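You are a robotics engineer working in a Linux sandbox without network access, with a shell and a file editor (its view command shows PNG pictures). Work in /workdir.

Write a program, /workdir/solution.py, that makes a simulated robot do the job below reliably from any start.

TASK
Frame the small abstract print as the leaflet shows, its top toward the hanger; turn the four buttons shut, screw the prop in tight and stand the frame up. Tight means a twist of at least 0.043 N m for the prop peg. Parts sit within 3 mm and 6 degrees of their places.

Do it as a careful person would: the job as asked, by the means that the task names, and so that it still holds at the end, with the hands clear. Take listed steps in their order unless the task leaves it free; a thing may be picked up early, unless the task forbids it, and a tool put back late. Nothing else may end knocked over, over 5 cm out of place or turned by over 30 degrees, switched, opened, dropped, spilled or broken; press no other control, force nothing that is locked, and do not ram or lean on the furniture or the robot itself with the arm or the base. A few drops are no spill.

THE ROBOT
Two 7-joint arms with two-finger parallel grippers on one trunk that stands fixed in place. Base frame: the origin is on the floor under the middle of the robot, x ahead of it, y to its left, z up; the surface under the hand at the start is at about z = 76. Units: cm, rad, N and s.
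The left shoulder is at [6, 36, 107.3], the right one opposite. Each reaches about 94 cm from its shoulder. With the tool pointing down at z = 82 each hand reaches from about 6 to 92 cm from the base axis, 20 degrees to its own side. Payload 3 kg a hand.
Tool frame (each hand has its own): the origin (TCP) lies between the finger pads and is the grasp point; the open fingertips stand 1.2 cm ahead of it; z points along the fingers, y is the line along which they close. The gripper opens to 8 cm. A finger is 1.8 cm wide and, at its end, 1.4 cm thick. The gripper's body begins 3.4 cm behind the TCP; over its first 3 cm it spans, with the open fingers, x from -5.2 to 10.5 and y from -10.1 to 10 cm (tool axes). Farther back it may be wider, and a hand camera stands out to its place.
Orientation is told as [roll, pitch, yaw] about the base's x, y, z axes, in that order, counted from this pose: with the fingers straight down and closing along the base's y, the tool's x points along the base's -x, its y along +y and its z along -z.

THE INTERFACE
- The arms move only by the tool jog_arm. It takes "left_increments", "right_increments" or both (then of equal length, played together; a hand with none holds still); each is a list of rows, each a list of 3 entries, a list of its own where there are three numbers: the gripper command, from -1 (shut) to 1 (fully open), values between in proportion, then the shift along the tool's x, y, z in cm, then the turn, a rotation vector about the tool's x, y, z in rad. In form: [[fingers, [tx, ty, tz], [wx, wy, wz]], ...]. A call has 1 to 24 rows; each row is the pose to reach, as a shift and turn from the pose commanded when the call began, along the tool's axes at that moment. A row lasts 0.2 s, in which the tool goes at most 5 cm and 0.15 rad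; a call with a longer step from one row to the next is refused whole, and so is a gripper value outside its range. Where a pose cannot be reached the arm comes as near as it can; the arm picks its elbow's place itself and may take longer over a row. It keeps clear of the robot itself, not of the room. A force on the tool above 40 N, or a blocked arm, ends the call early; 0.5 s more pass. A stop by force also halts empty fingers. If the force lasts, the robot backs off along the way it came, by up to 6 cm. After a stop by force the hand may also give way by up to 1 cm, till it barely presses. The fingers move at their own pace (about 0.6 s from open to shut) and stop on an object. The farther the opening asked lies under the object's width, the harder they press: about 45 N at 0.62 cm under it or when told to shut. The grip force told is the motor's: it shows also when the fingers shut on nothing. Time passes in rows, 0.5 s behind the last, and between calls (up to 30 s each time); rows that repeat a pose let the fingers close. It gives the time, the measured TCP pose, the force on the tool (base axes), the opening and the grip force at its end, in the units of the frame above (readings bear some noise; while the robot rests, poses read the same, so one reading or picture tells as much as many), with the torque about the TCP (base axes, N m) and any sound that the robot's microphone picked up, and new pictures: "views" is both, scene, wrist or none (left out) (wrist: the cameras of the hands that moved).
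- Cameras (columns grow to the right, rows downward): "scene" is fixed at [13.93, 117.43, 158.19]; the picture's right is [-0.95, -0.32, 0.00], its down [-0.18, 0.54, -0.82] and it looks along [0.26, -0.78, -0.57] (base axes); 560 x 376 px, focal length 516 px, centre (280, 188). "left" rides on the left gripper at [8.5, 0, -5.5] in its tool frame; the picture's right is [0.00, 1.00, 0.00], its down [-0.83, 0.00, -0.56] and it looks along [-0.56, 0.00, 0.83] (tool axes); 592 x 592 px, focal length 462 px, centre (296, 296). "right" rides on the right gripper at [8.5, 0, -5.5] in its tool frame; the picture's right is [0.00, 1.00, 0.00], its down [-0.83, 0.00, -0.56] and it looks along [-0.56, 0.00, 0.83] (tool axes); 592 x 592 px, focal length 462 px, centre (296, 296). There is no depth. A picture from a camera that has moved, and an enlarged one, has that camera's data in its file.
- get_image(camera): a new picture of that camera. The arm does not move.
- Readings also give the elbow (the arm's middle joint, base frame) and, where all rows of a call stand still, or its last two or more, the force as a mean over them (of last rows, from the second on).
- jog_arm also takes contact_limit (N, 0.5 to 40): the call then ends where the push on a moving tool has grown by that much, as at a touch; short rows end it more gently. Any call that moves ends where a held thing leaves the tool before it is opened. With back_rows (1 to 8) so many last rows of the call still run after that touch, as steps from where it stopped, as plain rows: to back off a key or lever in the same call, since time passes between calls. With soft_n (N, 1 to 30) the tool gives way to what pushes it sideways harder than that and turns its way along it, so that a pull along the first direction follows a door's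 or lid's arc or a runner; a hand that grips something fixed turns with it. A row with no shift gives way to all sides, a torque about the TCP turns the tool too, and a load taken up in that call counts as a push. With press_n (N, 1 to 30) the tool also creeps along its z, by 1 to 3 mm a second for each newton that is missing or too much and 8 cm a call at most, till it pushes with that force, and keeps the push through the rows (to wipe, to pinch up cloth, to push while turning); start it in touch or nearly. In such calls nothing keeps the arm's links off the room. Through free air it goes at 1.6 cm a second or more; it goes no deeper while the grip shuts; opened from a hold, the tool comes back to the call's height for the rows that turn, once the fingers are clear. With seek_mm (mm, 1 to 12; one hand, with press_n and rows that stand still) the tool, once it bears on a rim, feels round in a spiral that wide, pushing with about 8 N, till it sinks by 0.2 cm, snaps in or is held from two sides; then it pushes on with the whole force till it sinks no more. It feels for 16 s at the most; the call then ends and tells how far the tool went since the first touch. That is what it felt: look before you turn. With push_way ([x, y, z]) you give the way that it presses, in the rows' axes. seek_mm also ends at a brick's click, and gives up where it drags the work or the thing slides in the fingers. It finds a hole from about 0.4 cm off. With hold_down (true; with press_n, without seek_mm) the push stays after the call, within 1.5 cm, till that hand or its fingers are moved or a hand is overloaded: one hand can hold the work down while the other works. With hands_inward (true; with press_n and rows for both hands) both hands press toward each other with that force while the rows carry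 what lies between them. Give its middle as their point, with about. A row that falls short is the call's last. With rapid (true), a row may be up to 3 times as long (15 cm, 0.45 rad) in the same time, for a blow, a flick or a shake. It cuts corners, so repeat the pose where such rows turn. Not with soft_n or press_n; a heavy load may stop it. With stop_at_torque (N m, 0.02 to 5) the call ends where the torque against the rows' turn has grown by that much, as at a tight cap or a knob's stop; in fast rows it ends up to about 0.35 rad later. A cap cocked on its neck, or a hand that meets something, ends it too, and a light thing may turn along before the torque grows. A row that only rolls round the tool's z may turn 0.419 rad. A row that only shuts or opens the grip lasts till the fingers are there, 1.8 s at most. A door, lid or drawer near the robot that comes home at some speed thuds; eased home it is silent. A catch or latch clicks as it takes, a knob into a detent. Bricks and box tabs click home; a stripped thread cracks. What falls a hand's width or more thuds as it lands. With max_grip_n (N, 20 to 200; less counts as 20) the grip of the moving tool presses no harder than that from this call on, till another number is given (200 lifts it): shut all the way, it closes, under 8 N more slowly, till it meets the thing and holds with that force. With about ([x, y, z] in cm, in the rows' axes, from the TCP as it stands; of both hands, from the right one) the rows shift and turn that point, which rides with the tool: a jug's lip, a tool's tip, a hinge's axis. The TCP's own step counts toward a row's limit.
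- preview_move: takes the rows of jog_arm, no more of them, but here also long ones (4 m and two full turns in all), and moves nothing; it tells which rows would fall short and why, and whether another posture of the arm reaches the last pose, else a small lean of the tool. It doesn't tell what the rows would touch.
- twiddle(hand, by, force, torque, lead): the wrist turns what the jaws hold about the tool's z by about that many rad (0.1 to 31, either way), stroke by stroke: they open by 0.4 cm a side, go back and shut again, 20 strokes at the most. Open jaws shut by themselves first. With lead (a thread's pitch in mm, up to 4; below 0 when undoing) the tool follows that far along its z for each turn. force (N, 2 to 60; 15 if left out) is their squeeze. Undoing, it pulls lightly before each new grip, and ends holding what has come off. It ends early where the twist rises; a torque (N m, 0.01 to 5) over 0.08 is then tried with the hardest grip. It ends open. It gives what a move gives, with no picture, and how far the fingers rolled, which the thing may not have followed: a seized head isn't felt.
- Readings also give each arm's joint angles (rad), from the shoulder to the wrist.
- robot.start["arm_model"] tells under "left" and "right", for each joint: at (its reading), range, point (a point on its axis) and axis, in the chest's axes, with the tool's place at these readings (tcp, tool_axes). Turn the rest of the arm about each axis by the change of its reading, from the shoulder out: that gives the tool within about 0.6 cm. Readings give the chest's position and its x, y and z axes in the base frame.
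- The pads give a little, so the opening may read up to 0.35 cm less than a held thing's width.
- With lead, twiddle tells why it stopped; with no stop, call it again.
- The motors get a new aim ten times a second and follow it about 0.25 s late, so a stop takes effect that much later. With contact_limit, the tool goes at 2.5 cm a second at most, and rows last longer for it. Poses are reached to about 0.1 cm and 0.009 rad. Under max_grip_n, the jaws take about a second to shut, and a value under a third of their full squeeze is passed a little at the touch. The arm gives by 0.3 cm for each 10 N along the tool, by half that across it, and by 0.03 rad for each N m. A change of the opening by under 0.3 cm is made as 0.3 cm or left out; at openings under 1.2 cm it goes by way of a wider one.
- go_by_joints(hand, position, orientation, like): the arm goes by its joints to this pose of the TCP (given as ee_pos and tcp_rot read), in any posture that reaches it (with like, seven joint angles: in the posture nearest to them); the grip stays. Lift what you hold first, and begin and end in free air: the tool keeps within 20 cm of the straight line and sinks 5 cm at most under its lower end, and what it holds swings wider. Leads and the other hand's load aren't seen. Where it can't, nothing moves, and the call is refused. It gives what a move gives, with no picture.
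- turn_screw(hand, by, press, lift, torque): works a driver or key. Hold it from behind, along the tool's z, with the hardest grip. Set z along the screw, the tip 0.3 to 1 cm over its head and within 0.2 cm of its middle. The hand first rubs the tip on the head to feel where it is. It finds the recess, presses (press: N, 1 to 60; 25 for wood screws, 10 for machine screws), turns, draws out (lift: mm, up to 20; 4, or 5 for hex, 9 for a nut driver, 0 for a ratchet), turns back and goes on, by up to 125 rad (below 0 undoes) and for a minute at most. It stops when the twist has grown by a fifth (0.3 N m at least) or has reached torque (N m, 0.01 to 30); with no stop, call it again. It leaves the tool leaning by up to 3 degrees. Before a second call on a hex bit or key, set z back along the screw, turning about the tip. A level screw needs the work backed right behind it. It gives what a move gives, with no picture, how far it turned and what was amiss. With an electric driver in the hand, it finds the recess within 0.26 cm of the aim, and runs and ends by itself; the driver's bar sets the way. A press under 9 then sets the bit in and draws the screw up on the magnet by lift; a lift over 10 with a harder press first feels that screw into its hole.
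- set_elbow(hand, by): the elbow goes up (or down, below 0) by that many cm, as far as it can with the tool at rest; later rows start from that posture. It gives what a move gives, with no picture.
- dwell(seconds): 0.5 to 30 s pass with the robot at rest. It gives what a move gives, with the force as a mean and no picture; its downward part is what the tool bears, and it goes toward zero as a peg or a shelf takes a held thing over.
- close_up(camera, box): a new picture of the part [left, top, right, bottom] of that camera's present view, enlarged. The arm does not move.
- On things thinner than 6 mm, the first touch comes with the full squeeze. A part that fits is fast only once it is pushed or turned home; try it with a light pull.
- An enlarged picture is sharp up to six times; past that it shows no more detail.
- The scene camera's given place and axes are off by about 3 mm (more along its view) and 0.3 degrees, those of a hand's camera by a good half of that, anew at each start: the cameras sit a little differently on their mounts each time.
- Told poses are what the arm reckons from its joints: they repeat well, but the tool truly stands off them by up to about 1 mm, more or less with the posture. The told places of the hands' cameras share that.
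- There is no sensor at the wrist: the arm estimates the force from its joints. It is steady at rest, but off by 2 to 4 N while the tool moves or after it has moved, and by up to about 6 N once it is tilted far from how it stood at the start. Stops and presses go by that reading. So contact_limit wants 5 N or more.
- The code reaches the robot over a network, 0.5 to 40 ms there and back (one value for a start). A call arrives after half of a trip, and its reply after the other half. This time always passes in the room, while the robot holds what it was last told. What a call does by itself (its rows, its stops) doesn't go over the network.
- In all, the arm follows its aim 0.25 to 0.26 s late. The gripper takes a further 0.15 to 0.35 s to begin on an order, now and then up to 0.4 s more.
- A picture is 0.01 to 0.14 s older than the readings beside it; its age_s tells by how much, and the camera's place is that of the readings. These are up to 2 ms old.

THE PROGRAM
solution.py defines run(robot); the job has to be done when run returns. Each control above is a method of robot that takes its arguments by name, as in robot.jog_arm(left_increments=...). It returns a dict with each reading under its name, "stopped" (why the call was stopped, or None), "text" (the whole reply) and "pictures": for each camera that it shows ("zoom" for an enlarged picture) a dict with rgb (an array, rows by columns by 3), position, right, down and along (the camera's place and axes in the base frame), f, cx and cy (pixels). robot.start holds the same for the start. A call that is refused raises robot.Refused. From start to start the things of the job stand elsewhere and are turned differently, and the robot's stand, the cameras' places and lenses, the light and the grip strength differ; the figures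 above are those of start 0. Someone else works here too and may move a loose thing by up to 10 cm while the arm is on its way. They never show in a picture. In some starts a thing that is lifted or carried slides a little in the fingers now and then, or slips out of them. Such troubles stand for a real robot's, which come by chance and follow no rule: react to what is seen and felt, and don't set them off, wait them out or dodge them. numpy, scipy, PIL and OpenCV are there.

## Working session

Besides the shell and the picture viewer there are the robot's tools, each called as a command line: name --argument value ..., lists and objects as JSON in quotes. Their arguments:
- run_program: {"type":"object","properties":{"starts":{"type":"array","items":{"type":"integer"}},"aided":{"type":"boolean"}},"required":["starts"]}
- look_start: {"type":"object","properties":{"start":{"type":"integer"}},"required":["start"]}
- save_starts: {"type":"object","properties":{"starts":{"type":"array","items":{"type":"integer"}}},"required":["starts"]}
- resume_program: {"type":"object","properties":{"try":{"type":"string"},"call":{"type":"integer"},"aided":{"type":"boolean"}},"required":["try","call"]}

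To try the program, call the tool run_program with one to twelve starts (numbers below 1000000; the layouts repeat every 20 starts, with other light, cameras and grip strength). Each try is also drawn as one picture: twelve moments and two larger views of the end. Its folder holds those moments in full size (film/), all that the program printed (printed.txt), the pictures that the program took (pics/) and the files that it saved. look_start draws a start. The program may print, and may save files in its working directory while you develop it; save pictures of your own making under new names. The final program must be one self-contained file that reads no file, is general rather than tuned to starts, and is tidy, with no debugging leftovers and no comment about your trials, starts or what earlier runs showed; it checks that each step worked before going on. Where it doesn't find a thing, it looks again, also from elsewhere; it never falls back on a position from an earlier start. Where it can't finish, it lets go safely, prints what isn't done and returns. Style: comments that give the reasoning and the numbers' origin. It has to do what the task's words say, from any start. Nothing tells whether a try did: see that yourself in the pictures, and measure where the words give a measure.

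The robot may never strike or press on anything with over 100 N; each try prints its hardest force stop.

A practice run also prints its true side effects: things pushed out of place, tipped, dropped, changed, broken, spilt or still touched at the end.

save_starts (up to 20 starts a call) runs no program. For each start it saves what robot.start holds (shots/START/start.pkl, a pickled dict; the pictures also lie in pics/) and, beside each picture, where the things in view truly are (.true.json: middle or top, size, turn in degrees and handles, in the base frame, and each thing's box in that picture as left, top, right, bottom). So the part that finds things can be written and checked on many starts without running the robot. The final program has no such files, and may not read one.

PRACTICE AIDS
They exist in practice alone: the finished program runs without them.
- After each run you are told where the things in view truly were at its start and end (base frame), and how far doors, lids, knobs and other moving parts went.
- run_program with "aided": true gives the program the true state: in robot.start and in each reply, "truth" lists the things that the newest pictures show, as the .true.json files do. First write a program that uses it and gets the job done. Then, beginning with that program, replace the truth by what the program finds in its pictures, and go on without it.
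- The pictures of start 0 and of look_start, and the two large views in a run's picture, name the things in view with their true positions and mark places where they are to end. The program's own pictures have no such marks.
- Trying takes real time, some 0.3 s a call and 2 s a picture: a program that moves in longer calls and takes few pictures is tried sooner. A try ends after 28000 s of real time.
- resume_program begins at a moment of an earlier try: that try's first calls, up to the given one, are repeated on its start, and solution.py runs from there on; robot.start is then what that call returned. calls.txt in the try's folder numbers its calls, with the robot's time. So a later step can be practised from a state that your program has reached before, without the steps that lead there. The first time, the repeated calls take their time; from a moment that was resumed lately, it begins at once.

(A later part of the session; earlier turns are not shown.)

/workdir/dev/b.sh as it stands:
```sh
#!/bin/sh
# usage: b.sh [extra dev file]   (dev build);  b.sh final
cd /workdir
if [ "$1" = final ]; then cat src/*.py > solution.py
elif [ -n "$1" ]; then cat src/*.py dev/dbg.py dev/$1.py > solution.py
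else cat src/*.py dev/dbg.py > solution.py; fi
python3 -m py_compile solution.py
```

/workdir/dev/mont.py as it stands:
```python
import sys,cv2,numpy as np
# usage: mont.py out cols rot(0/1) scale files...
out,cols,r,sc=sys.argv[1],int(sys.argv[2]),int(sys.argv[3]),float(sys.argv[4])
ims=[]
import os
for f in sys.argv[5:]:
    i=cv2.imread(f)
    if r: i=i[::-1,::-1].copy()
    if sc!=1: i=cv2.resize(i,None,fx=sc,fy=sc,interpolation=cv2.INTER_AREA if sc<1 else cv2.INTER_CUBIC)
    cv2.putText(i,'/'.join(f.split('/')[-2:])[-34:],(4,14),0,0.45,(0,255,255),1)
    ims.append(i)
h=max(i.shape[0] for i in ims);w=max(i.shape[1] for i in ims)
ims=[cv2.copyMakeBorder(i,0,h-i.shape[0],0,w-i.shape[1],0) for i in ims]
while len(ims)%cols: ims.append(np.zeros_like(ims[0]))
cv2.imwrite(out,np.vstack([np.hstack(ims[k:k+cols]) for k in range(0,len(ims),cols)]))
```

```bash
cd /workdir && sed -n 381,720p src/c_steps.py; cat dev/dbg.py; cat dev/sm.sh
```

```text
        stages[:, 2] = np.minimum(stages[:, 2], 5.5)
        hand.follow([lowered(*stage) for stage in stages], stages[:, 2])
        hand.move(hand.aim.shifted(-inward * 1.0), step=0.15)
        hand.go(hand.aim.shifted(Z * 4))

    def feel(self, hand, x):
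        """How far over its seat the top plate lies at x, felt with the open fingertips near its two sides."""
        seat = self.seat
        touch = tool_down(self.frame([x, 0, seat + TIP]), self.frame.yaw)
        hand.asked = 7.6    # the tips then come down on the mount's border, not in its window
        across = Pose([*hand.aim.p[:2], touch.p[2] + 2.5 - seat], hand.aim.R)
        hand.go(across, touch.shifted(Z * (2 - seat)), touch.shifted(Z * (0.6 - seat)))
        # It goes down in steps of 1 mm, then of half that, and 1 mm past the seat at the most: 3 N on the pane.
        heights = np.r_[np.arange(0.5 - seat, 0.2, -0.1), np.arange(0.2, -0.11, -0.05)]
        hand.follow([touch.shifted(Z * z) for z in heights], contact_limit=6)
        return hand.pose.p[2] - touch.p[2]

    def settle(self, hand, part):
        """Check that the plate lies flat on its seat. One that has caught on the rim is 3 mm or more high, and is rubbed in."""
        self.laid += 1
        for _ in range(4):
            ends = min(4.5, hand.farthest(self.frame.p[1], REACH) - self.frame.p[0]), -4.5    # short of the boss
            seated = all(self.feel(hand, x) < 0.18 for x in ends)
            if not seated:
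                rub = [hand.aim.shifted(self.frame.R @ [dx, dy, 0]) for dx, dy in ((0, -0.3), (-0.4, -0.3), (0.4, -0.3), (0, 0.2))]
                hand.move(*rub, step=0.15, press_n=5)
            hand.go(hand.aim.shifted(Z * 10))
            if seated:
                return
            # The frame may also have shifted, so that a finger has felt its rail.
            self.park(self.other(hand))
            self.inspect_frame(hand)
        raise Trouble(f"the {part.name} does not lie flat in the frame")

    # ------------------------------------------------------------ the four plates
    def put_pane(self):
        # It is looked at from the front right, which keeps the hand away from the tall things behind it.
        self.pick_by_edge(THE_PANE, (-12, -12), -X, BITE)
        self.lay_in(cool_edges, BITE)
        self.settle(self.left, THE_PANE)

    def put_mount(self):
        """The mount is held across its border, one finger through the window, and lightly, since it is card."""
        hand, seat, tilt = self.left, self.seat, deg(9)
        border = PLATE[1] - WINDOW[1]
        self.unwind(hand)
        for _ in range(3):
            mount = self.measure_plate(hand, THE_MOUNT)
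            # Close before the shoulder the elbow cannot fold enough, so there the wrist is kept farther out.
            near = np.interp(mount.p[0], [31, 39], [1, 0])
            at = [2.7 * near, PLATE[1] - border / 2, TIP - THICK - 0.25 + 0.17 * near]    # the tips 2.5 mm under the card
            grip = mount * Pose(at, turn(Y, deg(12) * near) @ DOWN)
            hand.asked = 3.2
            hand.go(grip.shifted(Z * 8), grip.shifted(Z * 1.5))
            hand.take(grip, border, 8, LIGHT)
            hand.move(grip.shifted(Z * 6), step=1.5)
            if hand.holds(border):
                break
        else:
            raise Trouble("the window mount could not be picked up")
        held = self.offer_up(hand, mount_edges, tilt, grip.inv() * mount)
        # The low edge goes in and up to the wall; then the held one comes down till the outer finger is 2 mm over the frame.
        low = math.asin((0.45 - seat) / (2 * PLATE[1]))
        stages = (tilt, 0.4, 0.1), (tilt, 0.05, 0.1), (low, 0, 0.05)
        hand.move(*[entering(self.frame, seat, *stage) * held.inv() for stage in stages], step=0.25)
        hand.jaws(3.2)
        hand.go(hand.aim.shifted(Z * 3))
        self.settle(hand, THE_MOUNT)

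    def put_print(self):
        """The print lies face up with its top away from the robot: a half roll brings it face down, top to the hanger."""
        self.park(self.right)
        self.pick_by_edge(THE_PRINT, (0, 8), X, DEEP_BITE)    # it slips from the pinch more easily than the pane
        self.turn_over(self.left)
        self.lay_in(plain_edges, DEEP_BITE, check_arrow)
        self.settle(self.left, THE_PRINT)

    def put_backing(self):
        """The backing is held by its boss, so it can be laid right down."""
        hand, seat, tilt = self.right, self.seat, deg(5)
        self.park(self.left)
        self.watch_frame(hand)
        self.pull_frame()
        self.park(self.left)
        for _ in range(3):
            backing = self.measure_plate(hand, THE_BACKING)
            grip = tool_down(backing([BOSS, 0, TIP + 0.25]), backing.yaw)
            hand.asked = 4
            hand.go(grip.shifted(Z * 9), grip.shifted(Z * 1.5))
            hand.take(grip, 2 * BOSS_RADIUS, 8)
            hand.move(grip.shifted(Z * 5), step=1.5)
            if hand.holds(2 * BOSS_RADIUS):
                break
        else:
            raise Trouble("the backing could not be picked up")
        held = self.offer_up(hand, backing_edges, tilt, grip.inv() * backing)
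        # The low edge goes in, nudges the wall to be sure of it, backs off, and the plate is pressed flat.
        stages = (tilt, 0.4, 0), (tilt, -0.05, 0), (tilt, 0.05, 0), (0, 0.05, -0.1)
        hand.move(*[entering(self.frame, seat, *stage) * held.inv() for stage in stages], step=0.2)
        hand.jaws(4)
        hand.go(hand.aim.shifted(Z * 3))
        self.settle(hand, THE_BACKING)

    # ------------------------------------------------------------ the buttons
    def turn_buttons(self):
        """A quarter turn brings a button from along its rail to square across it. Each is checked against the frame's heading."""
        buttons = [np.array([*BUTTON * [end, side], 0]) for side in (-1, 1) for end in (1, -1)]
        hand = self.hand_for(*self.frame(buttons))
        self.park(self.right)
        self.park(self.left)
        self.inspect_frame(hand)
        for button in buttons:
            angle = 0.0
            for _ in range(3):
                heading = self.turn_button(hand, button, angle)
                self.inspect_frame(hand)
                angle = angle if heading is None else wrap(heading - self.frame.yaw)
                if angle > deg(90 - 6):    # the task's tolerance
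                    break
            else:
                raise Trouble("a button could not be turned shut")
        self.park(hand)

    def turn_button(self, hand, button, angle):
        """Turn the button by its tab from angle to square across the rail. Returns the tab's heading, if it was held."""
        pivot, yaw = self.frame(button), self.frame.yaw + angle
        back = -math.pi if hand is self.left else 0    # the left wrist has little room anticlockwise
        # The tips stay 5.5 mm over the frame, above the button's flat foot.
        grip = tool_down(pivot - turn(Z, yaw) @ X * TAB * np.sign(button[1]) + Z * (0.55 + TIP), yaw + back)
        between = tool_down(grip.p + Z * 12, yaw + back / 2)
        hand.asked = 2.0
        hand.go(between, grip.shifted(Z * 4), grip.shifted(Z * 1.2))
        heading = None
        if hand.take(grip, THICK, 10):
            # The button is stiff enough to swing the frame, so the frame is pressed on the table through it. The arm
            # gives 3 mm for 10 N; most of the push is made that way first, so that press_n does not overshoot.
            pushed = grip.shifted(-Z * 0.4)
            hand.move(pushed, step=0.2)
            # The pads and the wrist give by 2 degrees.
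            hand.follow([pushed] * 3 + [pushed.turned(Z, a, pivot) for a in np.linspace(0, deg(92) - angle, 14)], press_n=18)
            hand.aim = hand.pose
            heading = Pose(pivot, hand.pose.R @ DOWN).yaw - back
        # The push is taken back before the fingers open.
        hand.follow([hand.aim.shifted(Z * 0.7)] * 4, [hand.asked] * 3 + [2.0])
        hand.go(hand.aim.shifted(Z * 4), between)
        return heading

    # ------------------------------------------------------------ the peg
    def pick_peg(self, hand):
        """Take the peg by its top. The jaws centre it one way, so the camera looks along that way, to see the other."""
        foot = np.array([*self.places[THE_BACKING.name](PEG_PLACE)[:2], PEG_FOOT])
        hand.asked = 8
        # Close looks to take it alternate with wide ones to find it again.
        for reach, distance in ((3, 1), (SEARCH, 2), (3, 1), (SEARCH, 2.5), (3, 1)):
            view = self.look(hand, foot + [0, -11 * distance, PEG_LENGTH + 14 * distance], foot + Z * 5, Y)
            peg, share = find_peg(view, foot, reach)
            if share < 0.8:
                continue
            foot[:2] = peg.p[:2]
            if distance > 1:
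                continue
            grip = Pose(peg(Z * (PEG_LENGTH - 1)), turn(Y, math.asin(peg.R[0, 2])) @ DOWN)
            up = -grip.R[:, 2]
            hand.asked = 4
            hand.go(grip.shifted(up * 6), grip.shifted(up * 2.5))
            hand.take(grip, 2 * PEG_RADIUS, 8)
            hand.follow([grip.shifted(up * d) for d in (0.25, 0.5, 0.75, 1, 2, 3, 4, 5, 6, 7)])    # slowly, lest it bind
            if hand.holds(2 * PEG_RADIUS):
                return Pose(Z * (PEG_LENGTH - 1), DOWN)
            hand.asked = 8
        raise Trouble("the peg could not be picked up")

    def peg_miss(self, held):
        """The way from the peg's tip to the hole. Each camera sees both, and gives the part of it across its view."""
        boss, rows, sizes = Pose(self.frame([BOSS, 0, BOSS_TOP])), [], []
        for hand in (self.left, self.right):
            view = self.picture(hand)
            hole, rim = fit(view, boss_edges, boss, 0.6, 0, ROUND)
            peg, shank = fit(view, shank_edges, self.right.pose * held, 0.6, 0, GRIPPED)
            if rim.mean() < 0.5 or shank.mean() < 0.5:
                return None
            rows.append(unit(np.cross(Z, view.camera.p - hole.p))[:2])
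            sizes.append(rows[-1] @ (hole.p - peg.p)[:2])
        return np.r_[np.linalg.solve(rows, sizes), 0]

    def enter_peg(self, hand, held):
        """Line the peg up 1.2 cm over the boss and set it in the hole's mouth. Returns whether it is there."""
        self.watch_frame(self.left)
        # Turned by 15 degrees, the gripper's wide body does not hide the peg from the left camera.
        over = Pose(self.frame([BOSS, 0, BOSS_HEIGHT + 1.2]), turn(Z, -deg(15))) * held.inv()
        hand.go(Pose([*over.p[:2], hand.aim.p[2]], over.R))
        # The mouth guides the tip in from 1.5 mm off; the first rounds ask for better than that.
        for allowed in np.linspace(0.06, 0.15, 8):
            hand.go(over.shifted(Z * 1.5), over, over, step=1)
            miss = self.peg_miss(held)
            if miss is not None and np.linalg.norm(miss) < allowed:
                hand.go(over.shifted(-Z * 1.0), step=0.3)
                hand.follow([hand.aim] * 8, press_n=7)
                hand.aim = hand.pose
                miss = self.peg_miss(held)
                # In the hole's mouth the tip stands 2 mm under the boss's top.
                sunk = self.frame.inv()((hand.pose * held).p)[2] < BOSS_TOP - 0.08
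                if sunk and (miss is None or np.linalg.norm(miss) < 0.25):
                    return True
            if miss is None:
                return False
            over = over.shifted(miss * 0.8)
        return False

    def screw_in_peg(self):
        hand = self.right
        held = self.pick_peg(hand)
        clear = hand.aim
        for _ in range(3):
            if self.enter_peg(hand, held):
                break
            hand.go(Pose([*hand.aim.p[:2], clear.p[2]], hand.aim.R), clear)
        else:
            raise Trouble("the peg did not find its hole")
        # The thread has a pitch of 1 mm and about four turns. 0.065 N m is half as much again as is asked.
        # It counts as tight when a fresh grip meets that twist within half a radian.
        for _ in range(5):
            reply = self.cell.call("twiddle", hand=hand.name, by=16, force=20, torque=0.065, lead=1.0)
            hand.aim, hand.asked = hand.pose, hand.read("opening")
            if reply["stopped"] and reply["fingers rolled"] < 0.5:
                break
        else:
            raise Trouble("the peg did not come tight")
        hand.jaws(4)
        hand.go(hand.aim.shifted(Z * 8), step=2)
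        self.park(hand)

    # ------------------------------------------------------------ standing the frame up
    def tip_up(self):
        """Roll the frame onto its left rail by the peg, till the right hand can take the other rail by its faces.

        Sideways, because the pads then lie square to the load and nothing twists the peg. Returns the frame's
        pose and the right hand's grip on it, or None with the frame laid down again.
        """
        left, right = self.left, self.right
        self.watch_frame(left)
        self.park(left)
        foot = level(*self.frame(CORNER)[:2], TABLE, self.frame.yaw)
        on_peg = Pose([BOSS, 0, PEG_TOP - 2.6], DOWN)    # as low as it goes with the peg's top clear of the gripper's body
        grip = self.frame * on_peg
        left.asked = 4
        left.go(grip.shifted(Z * 12), grip.shifted(Z * 4))
        if left.take(grip, 2 * PEG_RADIUS, 8):
            # Aimed 1 mm low, the left rail keeps to the table all along.
            arc = [raised(foot.shifted(-Z * 0.1 * s), 0, HANDOVER * s) * on_peg for s in np.linspace(0, 1, 17)]
            taken = not left.follow(arc[1:]) and self.take_rail(foot, on_peg)
            if taken:
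                return taken
            self.park(right)
            left.follow(arc[::-1])
        left.jaws(4)
        left.go(left.aim.shifted(Z * 12))
        return None

    def take_rail(self, foot, on_peg):
        """Held 2 cm from its top right corner, the frame has its weight right between the hand and its foot."""
        right = self.right
        on_rail = Pose([2 - FRAME[0], 0.6 - FRAME[1], -FRAME_DEPTH / 2], np.array([-X, Z, Y]).T)    # pads on the rail alone
        grip = raised(foot, 0, HANDOVER) * on_rail
        back = -grip.R[:, 2]
        right.asked = 8
        right.go(grip.shifted(back * 10 + Z * 8 + X * max(NEAREST + 3 - grip.p[0], 0)), grip.shifted(back * 7))
        # The peg gives a little between the pads, so the frame lags behind the hand; the picture tells by how much.
        lags = [Pose(on_peg.p, turn(X, lag)) * Pose(-on_peg.p) for lag in np.radians(np.arange(-3, 10, 0.5))]
        tilted, share = best_supported(self.picture(right), flank_edges, [self.left.pose * on_peg.inv() * lag for lag in lags])
        if share < 0.3:    # the fingers hide part of the rail, but not that much
            return None
        grip = tilted * on_rail
        right.go(grip.shifted(back * 3))
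        if right.take(grip, FRAME_DEPTH, 10):
            return tilted, on_rail
        right.jaws(8)
        right.go(grip.shifted(back * 7))
        return None

    def set_upright(self, tilted, on_rail):
        """Swing the frame up on its bottom left corner till it leans on the peg. Returns whether it is seen to stand."""
        left, right = self.left, self.right
        left.jaws(4)
        left.go(left.aim.shifted(-left.aim.R[:, 2] * 5))
        left.move(left.aim.shifted([-4, 6, 12]), self.home(left))
        x, y = tilted(CORNER)[:2]
        roll = math.acos(tilted.R[2, 2])
        # The peg has to end short of the leaflet, and the wrist, 7 cm beyond the foot and 36 to its right, within reach.
        end = min(x, self.bench[0] + 10, right.farthest(y - 36, REACH - 5) - 7)
        # The roll is gone by the time that the frame is 60 degrees up, and the foot then travels 2 mm over the table.
        path = [raised(level(x + (end - x) * s, y, TABLE + 0.2 * s, tilted.yaw * (1 - s)), STANDING * s, roll * max(1 - 1.8 * s, 0))
                for s in np.linspace(0, 1, 37)]
        right.follow([frame * on_rail for frame in path])
        right.move(right.aim.shifted(-Z * 0.2), step=0.1)
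        right.follow([right.aim] * 3, [2.6, 3.2, 8])    # slowly at first, so that it sinks back on the peg
        right.go(right.aim.shifted(-right.aim.R[:, 2] * 8), step=1.5)
        stands = [raised(level(end + d, y, TABLE, 0), STANDING + deg(1), 0) for d in np.arange(-1.5, 1.6, 0.15)]
        share = best_supported(self.picture(right), flank_edges, stands)[1]
        right.go(right.aim.shifted(Z * 10 - Y * 5))
        self.park(right)
        return share > 0.3

    def stand_up(self):
        for _ in range(4):
            taken = self.tip_up()
            if taken and self.set_upright(*taken):
                return
        raise Trouble("the frame could not be stood up")

    def let_go(self):
        """Set down whatever a hand holds, right where it is, and take the hands away."""
        for hand in (self.right, self.left):
            hand.aim = hand.pose
            if hand.loaded:
                hand.move(hand.aim.shifted(Z * (TABLE + 2 - hand.aim.p[2])), step=0.25, contact_limit=5)
                hand.jaws(hand.read("opening") + 1.5)
            hand.move(hand.aim.shifted(Z * max(TABLE + 30 - hand.aim.p[2], 0)), step=2)
            self.park(hand)


def run(robot):
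    job = Job(robot)
    steps = [("finding the parts", job.survey), ("laying the frame ready", job.place_frame), ("the pane", job.put_pane),
             ("the window mount", job.put_mount), ("the print", job.put_print), ("the backing", job.put_backing),
             ("the buttons", job.turn_buttons), ("the peg", job.screw_in_peg), ("standing the frame up", job.stand_up)]
    slips = 0
    while steps:
        try:
            steps[0][1]()
            steps.pop(0)
        except (Trouble, robot.Refused, ValueError) as trouble:    # a fit to a senseless picture raises ValueError
            job.let_go()
            slips += 1
            # After a slip the step begins anew, by looking for its part.
            if not isinstance(trouble, Lost) or slips > 3:
                print(f"Stopped: {trouble}. Not done: {', '.join(name for name, _ in steps)}.")
                return
    print("The print is framed and the frame stands.")


# ---- dev only
import pickle, sys, traceback
np.set_printoptions(precision=2,suppress=True,linewidth=200)
TRUTH={}; LOG=open('log.txt','w',buffering=1); NC=[0]; QMAX={}
def log(*a): print(*a,file=LOG)
SHORT={'small photo frame':'frame','small pane':'pane','window mount':'mount','small abstract print':'print','small backing board':'backing','prop peg':'peg','pane board':'paneB','print board':'printB'}
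_call=Cell.call
def _logged(self,name,**k):
    try: o=_call(self,name,**k)
    except Exception as e:
        log('   REFUSED',name,e); NOTE.append('REFUSED'); raise
    NC[0]+=1
    for l in o['text'].split('\n'):
        if any(w in l.lower() for w in ('sound','heard','thud','click','crack')): log('   ',l); NOTE.append('[%d %s]'%(NC[0],l[:60]))
    for t in o.get('truth',None) or []:
        old=TRUTH.get(t['name']); TRUTH[t['name']]=t
        if t['name'] in SHORT and (old is None or np.abs(np.subtract(old['centre'],t['centre'])).max()>0.15 or abs(old['yaw']-t['yaw'])>1):
            log('      T',SHORT[t['name']],t['centre'],t['yaw'],t['tilt'],t['foot_top_z'])
    f=sys._getframe(1); names=[]
    while f and len(names)<3:
        n=f.f_code.co_name
        if n not in('follow','move','go','take','jaws','_fl','w','look','picture','<lambda>','swing','run','_run'): names.append(n)
        if n=='run': break
        f=f.f_back
    h=k.get('hand') or k.get('camera') or ('left' if 'left_increments' in k else 'right')
    if name in('get_image','close_up'): log(NC[0],'pic',h,'<'.join(names))
    else:
        r=lambda key:o[h+'_'+key]
        log(NC[0],h[0],name[:3],'<'.join(names[:2]),np.array(r('ee_pos')),'F',np.array(r('ft_force')),'w',r('opening'),'q',np.round(r('joint angles'),1).tolist(),o.get('stopped') or '')
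    if name=='twiddle': log('   ',[l for l in o['text'].split('\n') if not l.startswith(('left_','right_','chest','clock','picture'))])
    if o.get('stopped') and not set(names)&{'feel','screw_in_peg','enter_peg','trial'}: print(NC[0],'STOP',names[:2],o['stopped'][:80])
    return o
Cell.call=_logged
_follow=Hand.follow
def _fl(self,poses,*a,**k):
    r=_follow(self,poses,*a,**k)
    if r=='out of reach':
        t=self.cell.last['text']; m=[l for l in t.split('\n') if 'reach' in l or 'short' in l][:1]
        print(NC[0],'SHORT',self.name,poses[-1].p.round(1),self.pose.p.round(1),str(m)[55:200]); log('   SHORT',m)
    return r
Hand.follow=_fl
_fit=fit
def spy(owner,name,show):
    f=getattr(owner,name) if owner else globals()[name]
    def w(*a,**k):
        r=f(*a,**k); show(r,*a); return r
    setattr(owner,name,w) if owner else globals().__setitem__(name,w)
def ps(p): return '%s %.2f'%(p.p,math.degrees(p.yaw))
spy(None,'fit',lambda r,v,m,g,*a: log('    fit',m.__name__,ps(r[0]),'d',(g.inv()*r[0]).p,np.degrees(rotvec((g.inv()*r[0]).R)),r[1]))
spy(None,'best_supported',lambda r,*a: (log('    sup',ps(r[0]),r[1]),NOTE.append('tilt %.0f/%.2f'%(math.degrees(math.acos(r[0].R[2,2])),r[1]))))
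NOTE=[]
spy(Job,'feel',lambda r,*a: (log('    feel %.2f'%r),NOTE.append('%.2f'%r)))
spy(Job,'peg_miss',lambda r,*a: (log('    pegmiss',r),NOTE.append('pm%.2f'%np.linalg.norm(r) if r is not None else 'pmNONE')))
spy(Job,'draw',lambda r,s,h,p,w: NOTE.append('draw(%.1f %.1f)'%(w[0],w[1])))
spy(Job,'pinch_up',lambda r,*a: NOTE.append('pinch'+('' if r else ' FAILED')))
def _st(r,view,frame):
    p,h=_fit(view,full_frame_edges,frame,0); d=frame.inv()*p; log('    still',r,h,d.p,'%.2f'%math.degrees(d.yaw))
    if not r: NOTE.append('MOVED')
spy(None,'still_there',_st)
def _lu(r,self,hand,m,place,held):
    d=(held.inv()*r[0]); NOTE.append('slid(%.2f %.2f %.1f)'%(d.p[0],d.p[1],math.degrees(d.yaw)) if np.abs(d.p[:2]).max()>0.2 or abs(d.yaw)>0.015 else '')
spy(Job,'line_up',_lu)
spy(Job,'turn_button',lambda r,self,*a: NOTE.append('b%.0f'%math.degrees(self.frame.yaw)))
_run=run
def run(robot):
    try: _run(robot)
    except Exception: print(traceback.format_exc()[-900:])
    print(' '.join(NOTE))
#!/bin/sh
# usage: sm.sh run  -> compact log
grep -vE ' pic |fit |sup ' /workdir/runs/$1/log.txt | sed 's/  */ /g' | cut -c1-${2:-150}
```

```bash
cd /workdir && cp -r src dev/src_ctx8 && dev/b.sh && wc -l solution.py
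```

```text
1341 solution.py
```

run_program --starts '[73,69]' --aided true

```text
start 73: the program ran to its end; ended at 439 s after 255 calls; force stops 0; side effects: none; picture: runs/061_start73/film.png
truly, at the start (base frame, cm): small photo frame middle [35.8, 12.1, 77.1], turned 75.0 degrees; small pane middle [32.1, 48.4, 78.7], turned -91.0 degrees; window mount middle [32.0, 32.4, 78.7], turned -91.0 degrees; small abstract print middle [31.6, -12.6, 78.7], turned -90.0 degrees; small backing board middle [31.5, -28.6, 79.2], turned 90.0 degrees; prop peg middle [44.4, -20.7, 80.7], turned -90.0 degrees; lower left turn button middle [39.8, 3.6, 78.6], turned to 0.0 degrees (shut 0.0, open 180.0); lower right turn button middle [41.5, 18.1, 78.6], turned to 0.0 degrees (shut 0.0, open 180.0); upper right turn button middle [31.3, 20.7, 78.6], turned to 0.0 degrees (shut 0.0, open 180.0); spray bottle trigger middle [47.4, 53.6, 98.5], turned to -0.0 degrees (shut 0.0, open 20.0); spray bottle middle [48.0, 50.0, 89.5], turned -80.0 degrees; sand abstract print middle [65.7, -13.3, 76.0], its own corners [[51.5, -1.9, 76.0], [50.2, -22.9, 76.0], [79.9, -24.6, 76.0], [81.1, -3.7, 76.0]], 100% lying open; kitten print middle [65.9, -13.1, 76.1], its own corners [[51.6, -1.9, 76.1], [50.5, -22.9, 76.1], [80.1, -24.4, 76.1], [81.2, -3.4, 76.1]], 100% lying open; rust abstract print middle [66.1, -13.0, 76.1], its own corners [[51.7, -1.9, 76.1], [50.7, -22.9, 76.1], [80.4, -24.2, 76.1], [81.4, -3.2, 76.1]], 100% lying open; print board middle [34.1, -20.7, 77.6], turned -90.0 degrees; dry-wipe marker middle [52.6, 39.6, 76.9], turned -108.0 degrees
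truly, at the end (base frame, cm): small photo frame middle [34.6, 8.9, 77.1], turned 87.0 degrees; small abstract print middle [34.6, 8.8, 77.7], turned -93.0 degrees; small backing board middle [37.2, 8.8, 78.7], turned 87.0 degrees; prop peg middle [44.3, -20.7, 80.7], turned -90.0 degrees; spray bottle trigger middle [47.4, 53.6, 98.5], turned to -0.0 degrees (shut 0.0, open 20.0); spray bottle middle [48.0, 50.0, 89.5], turned -80.0 degrees; pane board middle [32.1, 40.4, 77.3], turned -91.0 degrees; dry-wipe marker middle [52.6, 39.6, 76.9], turned -108.0 degrees
truly, parts that move: lower left turn button turns from 0 (shut) to 180 (open) degrees: 0 at the start, 0 to 0 on the way, 0 at the end; lower right turn button turns from 0 (shut) to 180 (open) degrees: 0 at the start, 0 to 0 on the way, 0 at the end; upper right turn button turns from 0 (shut) to 180 (open) degrees: 0 at the start, 0 to 0 on the way, 0 at the end; spray bottle trigger turns from 0 (shut) to 20 (open) degrees: -0 at the start, -0 to -0 on the way, -0 at the end; upper left turn button turns from 0 (shut) to 180 (open) degrees: 0 at the start, 0 to 0 on the way, 0 at the end; left table drawer slides from 0 (shut) to 340 (open) mm: 0 at the start, 0 to 0 on the way, 0 at the end; right table drawer slides from 0 (shut) to 340 (open) mm: 0 at the start, 0 to 0 on the way, 0 at the end
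224 SHORT left [ 35.   12.  116.7] [ 35.   18.9 109. ] can: row 8 (row 8: the arm would meet the other arm; short by 1.4 cm and 0.122 rad)']
Stopped: the backing does not lie flat in the frame. Not done: the backing, the buttons, the peg, standing the frame up.
pinch FAILED draw(0.0 1.8) pinch  0.07 0.06  0.87 0.05 0.04 draw(-0.7 0.7) pinch REFUSED  0.02 0.04 slid(-1.94 0.23 -0.1) 0.33 REFUSED 0.33 0.32 0.34

start 69: the program ran to its end; ended at 668 s after 297 calls; force stops 0; side effects: none; picture: runs/061_start69/film.png
truly, at the start (base frame, cm): small photo frame middle [74.2, 5.7, 77.1], turned 87.0 degrees; small pane middle [66.0, 40.4, 78.7], turned -85.0 degrees; window mount middle [67.4, 24.5, 78.7], turned -85.0 degrees; small abstract print middle [66.4, -13.5, 78.7], turned -87.0 degrees; small backing board middle [67.4, -29.4, 79.2], turned 93.0 degrees; prop peg middle [79.6, -20.9, 80.7], turned -87.0 degrees; upper right turn button middle [68.0, 13.2, 78.6], turned to 0.0 degrees (shut 0.0, open 180.0); pane board middle [66.7, 32.4, 77.3], turned -85.0 degrees; lower right turn button middle [78.5, 12.7, 78.6], turned to 0.0 degrees (shut 0.0, open 180.0); spray bottle trigger middle [82.4, 48.6, 98.5], turned to -0.0 degrees (shut 0.0, open 20.0); print board middle [69.4, -21.3, 77.6], turned -87.0 degrees; upper left turn button middle [69.3, -1.3, 78.6], turned to 0.0 degrees (shut 0.0, open 180.0); spray bottle middle [83.0, 45.0, 89.5], turned -80.0 degrees; left table drawer middle [74.7, 19.0, 67.1], slid to 0.0 (shut 0.0, open 34.0); dry-wipe marker middle [87.6, 34.6, 76.9], turned -108.0 degrees; lower left turn button middle [79.8, -1.8, 78.6], turned to 0.0 degrees (shut 0.0, open 180.0)
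truly, at the end (base frame, cm): small photo frame middle [75.7, 3.7, 86.3], turned 90.0 degrees; small pane middle [75.6, 3.7, 86.2], turned -90.0 degrees; window mount middle [75.9, 3.7, 86.1], turned -90.0 degrees; small abstract print middle [76.2, 3.7, 86.0], turned -90.0 degrees; small backing board middle [77.0, 3.7, 86.0], turned 90.0 degrees; prop peg middle [78.6, 3.7, 77.7], turned -85.0 degrees
truly, parts that move: upper right turn button turns from 0 (shut) to 180 (open) degrees: 0 at the start, 0 to 91.2 on the way, 91.2 at the end; lower right turn button turns from 0 (shut) to 180 (open) degrees: 0 at the start, 0 to 92.9 on the way, 92.9 at the end; spray bottle trigger turns from 0 (shut) to 20 (open) degrees: -0 at the start, -0 to -0 on the way, -0 at the end; upper left turn button turns from 0 (shut) to 180 (open) degrees: 0 at the start, 0 to 89.7 on the way, 89.7 at the end; left table drawer slides from 0 (shut) to 340 (open) mm: 0 at the start, 0 to 0 on the way, 0 at the end; lower left turn button turns from 0 (shut) to 180 (open) degrees: 0 at the start, 0 to 85.7 on the way, 85.7 at the end; right table drawer slides from 0 (shut) to 340 (open) mm: 0 at the start, 0 to 0 on the way, 0 at the end
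26 SHORT right [ 72.5  14.5 102.9] [ 68.7  11.8 104.1]  can: row 8 (row 8: the arm is stretched; short by 0.7 cm and 0.052 rad)']
The print is framed and the frame stands.
pinch  -0.00 0.02  0.02 0.04 draw(-1.3 0.6) pinch  -0.00 -0.00  0.04 0.02 b0 b6 b7 b6 pm0.09 pm0.02 pm0.02 tilt 38/0.89 tilt 109/0.70
```

```bash
cd /workdir && grep -n 'put_backing\|pull_frame' runs/061_start73/log.txt | head -3; awk '/pull_frame/{f=1} f' runs/061_start73/log.txt | sed 's/  */ /g' | cut -c1-210 | head -120
```

```text
328:186 l jog park<put_backing [ 34.94  50.05 116.66] F [-0.6 -0.3 -2.5] w 7.56 q [-0.2, -0.6, -0.1, 2.4, -0.1, 1.6, -0.3] 
332:189 r jog pull_frame<put_backing [37.41  9.57 80.05] F [-2.6 -0.4 -0.9] w 8.0 q [0.7, 0.5, 0.2, 2.2, -0.3, 0.5, 1.2] 
333:190 r jog pull_frame<put_backing [37.51  9.6  79.12] F [-0.9 -0.5  3.9] w 7.98 q [0.7, 0.5, 0.2, 2.2, -0.3, 0.5, 1.2] 
189 r jog pull_frame<put_backing [37.41 9.57 80.05] F [-2.6 -0.4 -0.9] w 8.0 q [0.7, 0.5, 0.2, 2.2, -0.3, 0.5, 1.2] 
190 r jog pull_frame<put_backing [37.51 9.6 79.12] F [-0.9 -0.5 3.9] w 7.98 q [0.7, 0.5, 0.2, 2.2, -0.3, 0.5, 1.2] 
 T frame [34.6, 9.4, 77.1] 89.0 0 [76.0, 78.3]
 T pane [34.6, 9.5, 77.1] -91.0 0 [77.0, 77.3]
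 T mount [34.6, 9.5, 77.4] -91.0 0 [77.2, 77.5]
 T print [34.5, 9.4, 77.7] -91.0 180 [77.5, 77.8]
191 r jog pull_frame<put_backing [26.91 9.69 79.1 ] F [ 0.1 -0.2 0.7] w 7.98 q [0.9, 0.4, 0.2, 2.4, -0.3, 0.4, 1.4] 
192 r jog pull_frame<put_backing [27.12 9.63 88.92] F [-0.5 -0.1 -0.3] w 8.0 q [0.8, 0.2, 0.4, 2.4, -0.1, 0.6, 1.2] 
193 r jog look_down<measure [ 37.41 9.42 103.92] F [ 0.9 -1.5 -0.1] w 8.0 q [0.5, 0.3, 0.3, 1.8, 0.3, 1.4, 0.8] 
194 pic right look_down<measure<measure_frame
 fit frame_edges [34.71 9.53 78.2 ] -0.98 d [-0.3 0.09 0. ] [ 0. -0. 0.16] [1. 1. 1. 1.]
195 r jog look_down<measure [ 34.03 -28.46 103.9 ] F [-0.5 0.2 -0.8] w 8.0 q [0.2, -0.4, 0.0, 2.5, 0.1, 1.5, 0.2] 
196 pic right look_down<measure<measure_plate
 fit plain_edges [ 31.7 -28.59 78.9 ] -0.27 d [ 0.07 -0.13 0. ] [-0. -0. 0.18] [1. 1. 1. 1.]
197 r jog put_backing [ 38.93 -28.6 81.86] F [-1.2 0.1 -1.3] w 3.99 q [0.1, 0.0, 0.1, 2.9, -0.0, 0.2, 0.2] 
198 r jog put_backing [ 39. -28.58 80.38] F [-0.7 -0.9 -0.8] w 3.99 q [0.1, 0.1, 0.1, 2.9, -0.0, 0.1, 0.3] 
199 r jog put_backing [ 38.99 -28.58 80.38] F [-0.9 -0.6 0.3] w 1.97 q [0.1, 0.1, 0.1, 2.9, -0.0, 0.1, 0.3] 
 T backing [31.5, -28.7, 84.2] 90.0 0 [83.6, 84.9]
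200 r jog put_backing [ 38.96 -28.64 85.39] F [ 0. 0.1 -1.6] w 1.97 q [0.1, -0.1, 0.1, 2.9, 0.0, 0.3, 0.2] 
201 l jog measure<measure_frame [ 34.99 25.92 101.19] F [ 1.1 1.9 -0.4] w 7.56 q [-0.2, -0.5, -0.0, 2.9, 1.1, 1.4, 0.7] 
202 pic left measure<measure_frame<watch_frame
 fit frame_edges [34.67 9.59 78.2 ] -0.83 d [-0.04 0.05 -0. ] [ 0. -0. 0.14] [1. 1. 1. 0.9]
 T backing [34.5, 9.8, 85.0] 90.0 5 [83.7, 86.2]
203 r jog offer_up<put_backing [41.9 9.72 86.13] F [-1.2 -0.8 -1.8] w 1.97 q [0.6, 0.4, 0.3, 2.2, -0.1, 0.5, 1.0] 
204 pic left in_hand<offer_up<put_backing
 fit backing_edges [34.64 10.13 84.69] -0.34 d [-0.02 0.2 -0.01] [-0.11 -0.16 0.24] [0. 1. 1. 0.88]
 fit backing_edges [34.64 10.13 84.69] -0.34 d [-0.02 0.2 -0.01] [-0.11 -0.17 0.25] [0. 1. 1. 0.88]
 fit full_frame_edges [34.72 9.61 78.2 ] -0.72 d [ 0.05 0.03 -0. ] [-0. -0. 0.11] [0.25 0.25 1. 0. ]
 still True [0.25 0.25 1. 0. ] [ 0.05 0.03 -0. ] 0.11
 T backing [34.5, 9.6, 79.8] 89.0 5 [78.6, 81.1]
205 r jog line_up<offer_up [41.95 9.45 80.99] F [-0.4 -1. -0.6] w 1.97 q [0.6, 0.5, 0.3, 2.1, -0.2, 0.4, 1.0] 
206 pic left in_hand<line_up<offer_up
 fit backing_edges [34.74 9.93 79.56] -1.14 d [ 0.05 -0.01 0. ] [-0.12 0.12 -0.17] [0. 1. 1. 0.88]
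 fit backing_edges [34.74 9.93 79.56] -1.13 d [ 0.05 -0.01 0. ] [-0.11 0.12 -0.17] [0. 1. 1. 0.88]
207 r jog line_up<offer_up [41.86 9.42 81.04] F [-0.4 -2.2 -1. ] w 1.97 q [0.6, 0.5, 0.3, 2.2, -0.2, 0.4, 1.0] 
208 pic left in_hand<line_up<offer_up
 fit backing_edges [33.83 9.84 79.58] -0.50 d [-0.83 -0. -0.01] [-0.13 -0.13 0.13] [0. 0.5 1. 0.88]
 fit backing_edges [33.82 9.84 79.58] -0.48 d [-0.83 -0. -0.02] [-0.11 -0.23 0.16] [0. 0.5 1. 0.88]
 T backing [35.3, 9.6, 79.9] 89.0 5 [78.7, 81.1]
209 r jog line_up<offer_up [42.68 9.38 81.03] F [-1. -1. 0.1] w 1.97 q [0.6, 0.5, 0.3, 2.1, -0.2, 0.4, 1.0] 
210 pic left in_hand<line_up<offer_up
 fit backing_edges [35.38 9.85 79.6 ] -0.73 d [ 0.74 0. -0.02] [-0.04 -0.5 0.21] [0. 1. 1. 0.88]
 fit backing_edges [35.38 9.85 79.6 ] -0.74 d [ 0.74 0. -0.02] [-0.03 -0.48 0.2 ] [0. 1. 1. 0.88]
 T backing [34.5, 9.6, 79.8] 89.0 5 [78.5, 81.2]
211 r jog line_up<offer_up [41.96 9.36 80.9 ] F [-2.3 -1.7 -0.6] w 1.97 q [0.6, 0.5, 0.3, 2.1, -0.2, 0.4, 1.0] 
212 pic left in_hand<line_up<offer_up
 fit backing_edges [33.8 9.81 79.48] -0.87 d [-0.85 -0.04 -0.06] [-0.37 0.25 -0.15] [0.67 0.5 1. 0.88]
 fit backing_edges [33.8 9.81 79.48] -0.88 d [-0.84 -0.04 -0.06] [-0.37 0.28 -0.16] [0.67 0.5 1. 0.88]
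 T backing [35.4, 9.7, 79.6] 89.0 6 [77.8, 81.3]
213 r jog line_up<offer_up [42.82 9.44 81.1 ] F [ 0. -0.4 -3.7] w 1.97 q [0.6, 0.5, 0.3, 2.1, -0.2, 0.4, 1.0] 
214 pic left in_hand<line_up<offer_up
 fit backing_edges [33.65 10.25 79.66] -1.35 d [-1.02 0.33 -0.01] [ 0.83 -3. -0.19] [0.5 0.5 1. 0.88]
 fit backing_edges [33.65 10.25 79.66] -1.35 d [-1.02 0.33 -0.01] [ 0.84 -3. -0.19] [0.5 0.5 1. 0.88]
 T backing [36.5, 9.3, 79.4] 89.0 5 [78.2, 80.6]
215 r jog line_up<offer_up [43.96 9.18 80.53] F [-0.1 -1.8 0.7] w 1.97 q [0.5, 0.6, 0.3, 2.1, -0.1, 0.5, 0.9] 
216 pic left in_hand<line_up<offer_up
 fit backing_edges [33.8 9.85 79.51] -0.83 d [-0.93 -0.05 -0.01] [ 0.46 -0.02 -0.01] [0.17 0.5 0.88 0.75]
 fit backing_edges [36.81 9.86 79.63] -0.80 d [2.09 0.02 0.09] [ 1.24 -0.02 0.03] [0.67 1. 1. 0.88]
 fit full_frame_edges [34.7 9.6 78.2] -0.78 d [0.03 0.02 0. ] [0. 0. 0.05] [0.12 1. 1. 0.8 ]
 still True [0.12 1. 1. 0.8 ] [0.03 0.02 0. ] 0.05
 T frame [34.6, 9.2, 77.1] 89.0 0 [76.0, 78.3]
 T pane [34.6, 9.2, 77.1] -91.0 0 [77.0, 77.3]
 T mount [34.6, 9.3, 77.4] -91.0 0 [77.3, 77.6]
 T print [34.5, 9.1, 77.7] -91.0 180 [77.6, 77.9]
 T backing [36.6, 9.1, 78.8] 89.0 0 [78.2, 79.5]
217 r jog put_backing [44.05 9. 79.81] F [-2.1 -4.5 15.7] w 1.97 q [0.6, 0.6, 0.3, 2.0, -0.2, 0.6, 1.0] 
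 T frame [34.7, 8.8, 77.1] 87.0 0 [76.0, 78.3]
 T pane [34.7, 8.9, 77.1] -93.0 0 [77.0, 77.3]
 T mount [34.7, 8.9, 77.4] -93.0 0 [77.2, 77.5]
 T print [34.6, 8.8, 77.7] -93.0 180 [77.5, 77.8]
 T backing [36.6, 8.6, 78.7] 87.0 1 [77.8, 79.5]
218 r jog put_backing [44.05 8.96 79.84] F [-0.5 -1.4 0.4] w 3.99 q [0.6, 0.6, 0.3, 2.0, -0.2, 0.6, 1.0] 
219 r jog put_backing [43.99 8.93 82.08] F [-0.9 -1.8 -2.2] w 3.99 q [0.6, 0.5, 0.3, 2.0, -0.2, 0.6, 1.0] 
220 r jog feel<<genexpr> [39.17 9.57 80.01] F [ 1.1 -0.3 0.2] w 7.58 q [0.7, 0.5, 0.2, 2.1, -0.2, 0.5, 1.1] 
221 r jog feel<<genexpr> [39.17 9.55 79.68] F [-1.8 -1.1 1.6] w 7.58 q [0.7, 0.5, 0.2, 2.1, -0.2, 0.5, 1.1] stopped in row 5 (right hand): the force on the tool changed by as much as was asked; the commanded po
 feel 0.33
 T backing [36.8, 8.8, 78.7] 87.0 1 [77.8, 79.5]
222 r jog settle<put_backing [39.26 9.71 79.69] F [ 0.1 -2.2 6.1] w 7.58 q [0.7, 0.5, 0.2, 2.1, -0.3, 0.5, 1.1] 
223 r jog settle<put_backing [39.12 9.67 89.36] F [-1. -0.6 -0.9] w 7.58 q [0.6, 0.3, 0.3, 2.2, -0.1, 0.7, 1.1] 
224 l jog unwind<park [ 34.97 18.9 109.03] F [-1.8 3.6 -2.8] w 7.56 q [-0.1, -0.5, 0.2, 2.6, 0.7, 1.5, 0.6] 
 SHORT ['left hand out of reach, approached as far as the arm can: row 8 (row 8: the arm would meet the other arm; short by 1.4 cm and 0.122 rad)']
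 REFUSED go_by_joints it found no way there; nothing moved
225 l jog park<settle [ 35.12 50. 116.56] F [-1.7 -0.4 0.1] w 7.56 q [-0.2, -0.6, -0.2, 2.4, -0.2, 1.6, -0.3] 
226 r jog look_down<measure [ 37.09 9.64 104. ] F [ 0.5 0.2 -0.8] w 7.58 q [0.5, 0.3, 0.4, 1.8, 0.3, 1.4, 0.8] 
227 pic right look_down<measure<measure_frame
 fit full_frame_edges [34.75 8.91 78.2 ] -3.01 d [ 0.09 -0.67 -0. ] [ 0. 0. -2.17] [0.38 1. 1. 1. ]
228 r jog feel<<genexpr> [39.29 8.74 79.99] F [-1.4 -1.9 0.1] w 7.58 q [0.8, 0.5, 0.1, 2.2, -0.1, 0.5, 1.1] 
229 r jog feel<<genexpr> [39.3 8.76 79.68] F [ 0.2 0.3 -0.4] w 7.58 q [0.8, 0.5, 0.1, 2.2, -0.1, 0.5, 1.1] stopped in row 10 (right hand): the force on the tool changed by as much as was asked; the commanded po
 feel 0.33
230 r jog settle<put_backing [39.39 8.87 79.68] F [ 0.9 -1.6 4.5] w 7.58 q [0.8, 0.5, 0.1, 2.2, -0.1, 0.5, 1.1] 
231 r jog settle<put_backing [39.29 8.92 89.32] F [ 0.5 0.3 -1.4] w 7.58 q [0.8, 0.3, 0.2, 2.2, -0.1, 0.7, 1.0] 
232 r jog look_down<measure [ 37.11 8.95 103.98] F [ 0.1 -1. 1.1] w 7.58 q [0.6, 0.2, 0.2, 1.8, 0.3, 1.4, 0.7] 
233 pic right look_down<measure<measure_frame
 fit full_frame_edges [34.7 8.9 78.2] -2.90 d [-0.05 -0.01 0. ] [-0. 0. 0.11] [0.38 1. 1. 1. ]
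234 r jog feel<<genexpr> [39.17 8.63 80.04] F [ 1. -1. 1.2] w 7.58 q [0.9, 0.5, 0.0, 2.2, -0.0, 0.5, 1.0] 
235 r jog feel<<genexpr> [39.2 8.66 79.67] F [ 0.2 -1.2 -2.2] w 7.58 q [0.9, 0.5, 0.0, 2.2, -0.0, 0.5, 1.0] stopped in row 10 (right hand): the force on the tool changed by as much as was asked; the commanded p
 feel 0.32
 T backing [37.1, 8.8, 78.7] 87.0 1 [77.8, 79.5]
236 r jog settle<put_backing [39.28 8.83 79.65] F [ 0.1 -3.9 4. ] w 7.58 q [0.9, 0.5, 0.0, 2.2, -0.0, 0.5, 1.0] 
237 r jog settle<put_backing [39.15 8.86 89.43] F [ 0.2 -0.7 -1.5] w 7.58 q [0.9, 0.3, 0.0, 2.2, -0.0, 0.7, 1.0] 
238 r jog look_down<measure [ 37.11 9.07 103.95] F [-0.4 0. -1.2] w 7.58 q [0.7, 0.2, 0.1, 1.8, 0.4, 1.5, 0.7] 
239 pic right look_down<measure<measure_frame
 fit full_frame_edges [34.73 9.02 78.2 ] -2.90 d [ 0.02 0.11 -0. ] [ 0. 0. -0.] [0.38 1. 1. 1. ]
240 r jog feel<<genexpr> [39.26 8.79 80.01] F [-0.9 0.4 -0.2] w 7.58 q [1.0, 0.5, -0.1, 2.2, 0.1, 0.5, 0.9] 
241 r jog feel<<genexpr> [39.32 8.84 79.69] F [-0.4 -0.8 0.7] w 7.58 q [1.0, 0.5, -0.1, 2.2, 0.1, 0.5, 0.9] stopped in row 9 (right hand): the force on the tool changed by as much as was asked; the commanded po
 feel 0.34
242 r jog settle<put_backing [39.33 8.99 79.68] F [ 1.8 -1.1 3.3] w 7.56 q [1.0, 0.5, -0.1, 2.2, 0.1, 0.5, 0.9] 
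243 r jog settle<put_backing [39.28 8.99 89.46] F [ 0.4 -1.7 -0.3] w 7.58 q [1.0, 0.3, -0.1, 2.2, 0.0, 0.7, 0.9] 
244 r jog look_down<measure [ 37.16 9.1 103.91] F [ 0.7 -1.2 -0.3] w 7.58 q [0.9, 0.2, -0.0, 1.8, 0.4, 1.5, 0.7] 
245 pic right look_down<measure<measure_frame
 fit full_frame_edges [34.72 9.05 78.2 ] -2.83 d [-0.01 0.03 0. ] [0. 0. 0.06] [0.25 1. 1. 1. ]
246 r jog let_go [ 37.17 9.08 106. ] F [-0.2 0. -0.7] w 7.58 q [0.9, 0.2, -0.0, 1.8, 0.4, 1.5, 0.7] 
247 r jog unwind<park [ 35.03 -35.98 116.66] F [-0.8 -0.1 2.1] w 7.58 q [0.5, -0.8, -0.4, 2.4, -0.2, 1.7, 0.3] 
248 r go_ unwind<park [ 34.97 -35.91 116.65] F [0.1 1.4 1. ] w 7.58 q [-0.1, -0.7, 0.1, 2.4, 0.0, 1.6, -0.1] 
249 r jog park<let_go [ 34.91 -50.03 116.66] F [ 0.4 -0.2 1.5] w 7.58 q [-0.2, -0.6, -0.1, 2.4, -0.2, 1.6, -0.3] 
250 l jog let_go [ 35.12 50.03 116.62] F [-2. 0.9 -0.5] w 7.56 q [-0.2, -0.6, -0.2, 2.4, -0.2, 1.6, -0.3] 
251 l jog unwind<park [ 34.92 11.89 116.69] F [-0.2 0.8 -2.1] w 7.56 q [0.1, -0.5, 0.4, 2.2, 0.3, 1.6, 0.4] 
252 l go_ unwind<park [ 34.97 11.99 116.68] F [-0.7 0. -0.9] w 7.56 q [0.0, -0.5, 0.5, 2.2, 0.3, 1.6, 0.4] 
253 l jog park<let_go [ 35.02 49.91 116.73] F [-0.3 0.6 -0.5] w 7.56 q [-0.2, -0.6, -0.1, 2.4, -0.1, 1.6, -0.3] 
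```

```bash
cd /workdir && ls runs/061_start73/pics | tail -30; cat dev/pc.py
```

```text
224_right.json
224_right.png
231_right.json
231_right.png
233_right.json
233_right.png
239_left.json
239_left.png
242_left.json
242_left.png
244_left.json
244_left.png
246_left.json
246_left.png
248_left.json
248_left.png
250_left.json
250_left.png
252_left.json
252_left.png
254_left.json
254_left.png
267_right.json
267_right.png
273_right.json
273_right.png
280_right.json
280_right.png
286_right.json
286_right.png
import sys,glob,subprocess
# usage: pc.py cols scale run:call run:call ...
def pics(run): return [f for f in sorted(glob.glob(f'/workdir/runs/{run}/pics/*.png')) if not f.split('/')[-1].startswith('000')]
def bycall(run):
    calls=[int(l.split()[0]) for l in open(f'/workdir/runs/{run}/log.txt') if ' pic ' in l[:9]]
    return dict(zip(calls,pics(run)))
fs=[bycall(a.split(':')[0])[int(a.split(':')[1])] for a in sys.argv[3:]]
subprocess.run(['python3','/workdir/dev/mont.py','/tmp/m.png',sys.argv[1],'0',sys.argv[2]]+fs)
```

```bash
cd /workdir && python3 dev/pc.py 2 1 061_start73:206 061_start73:208 061_start73:210 061_start73:216
```

```text
(no output)
```

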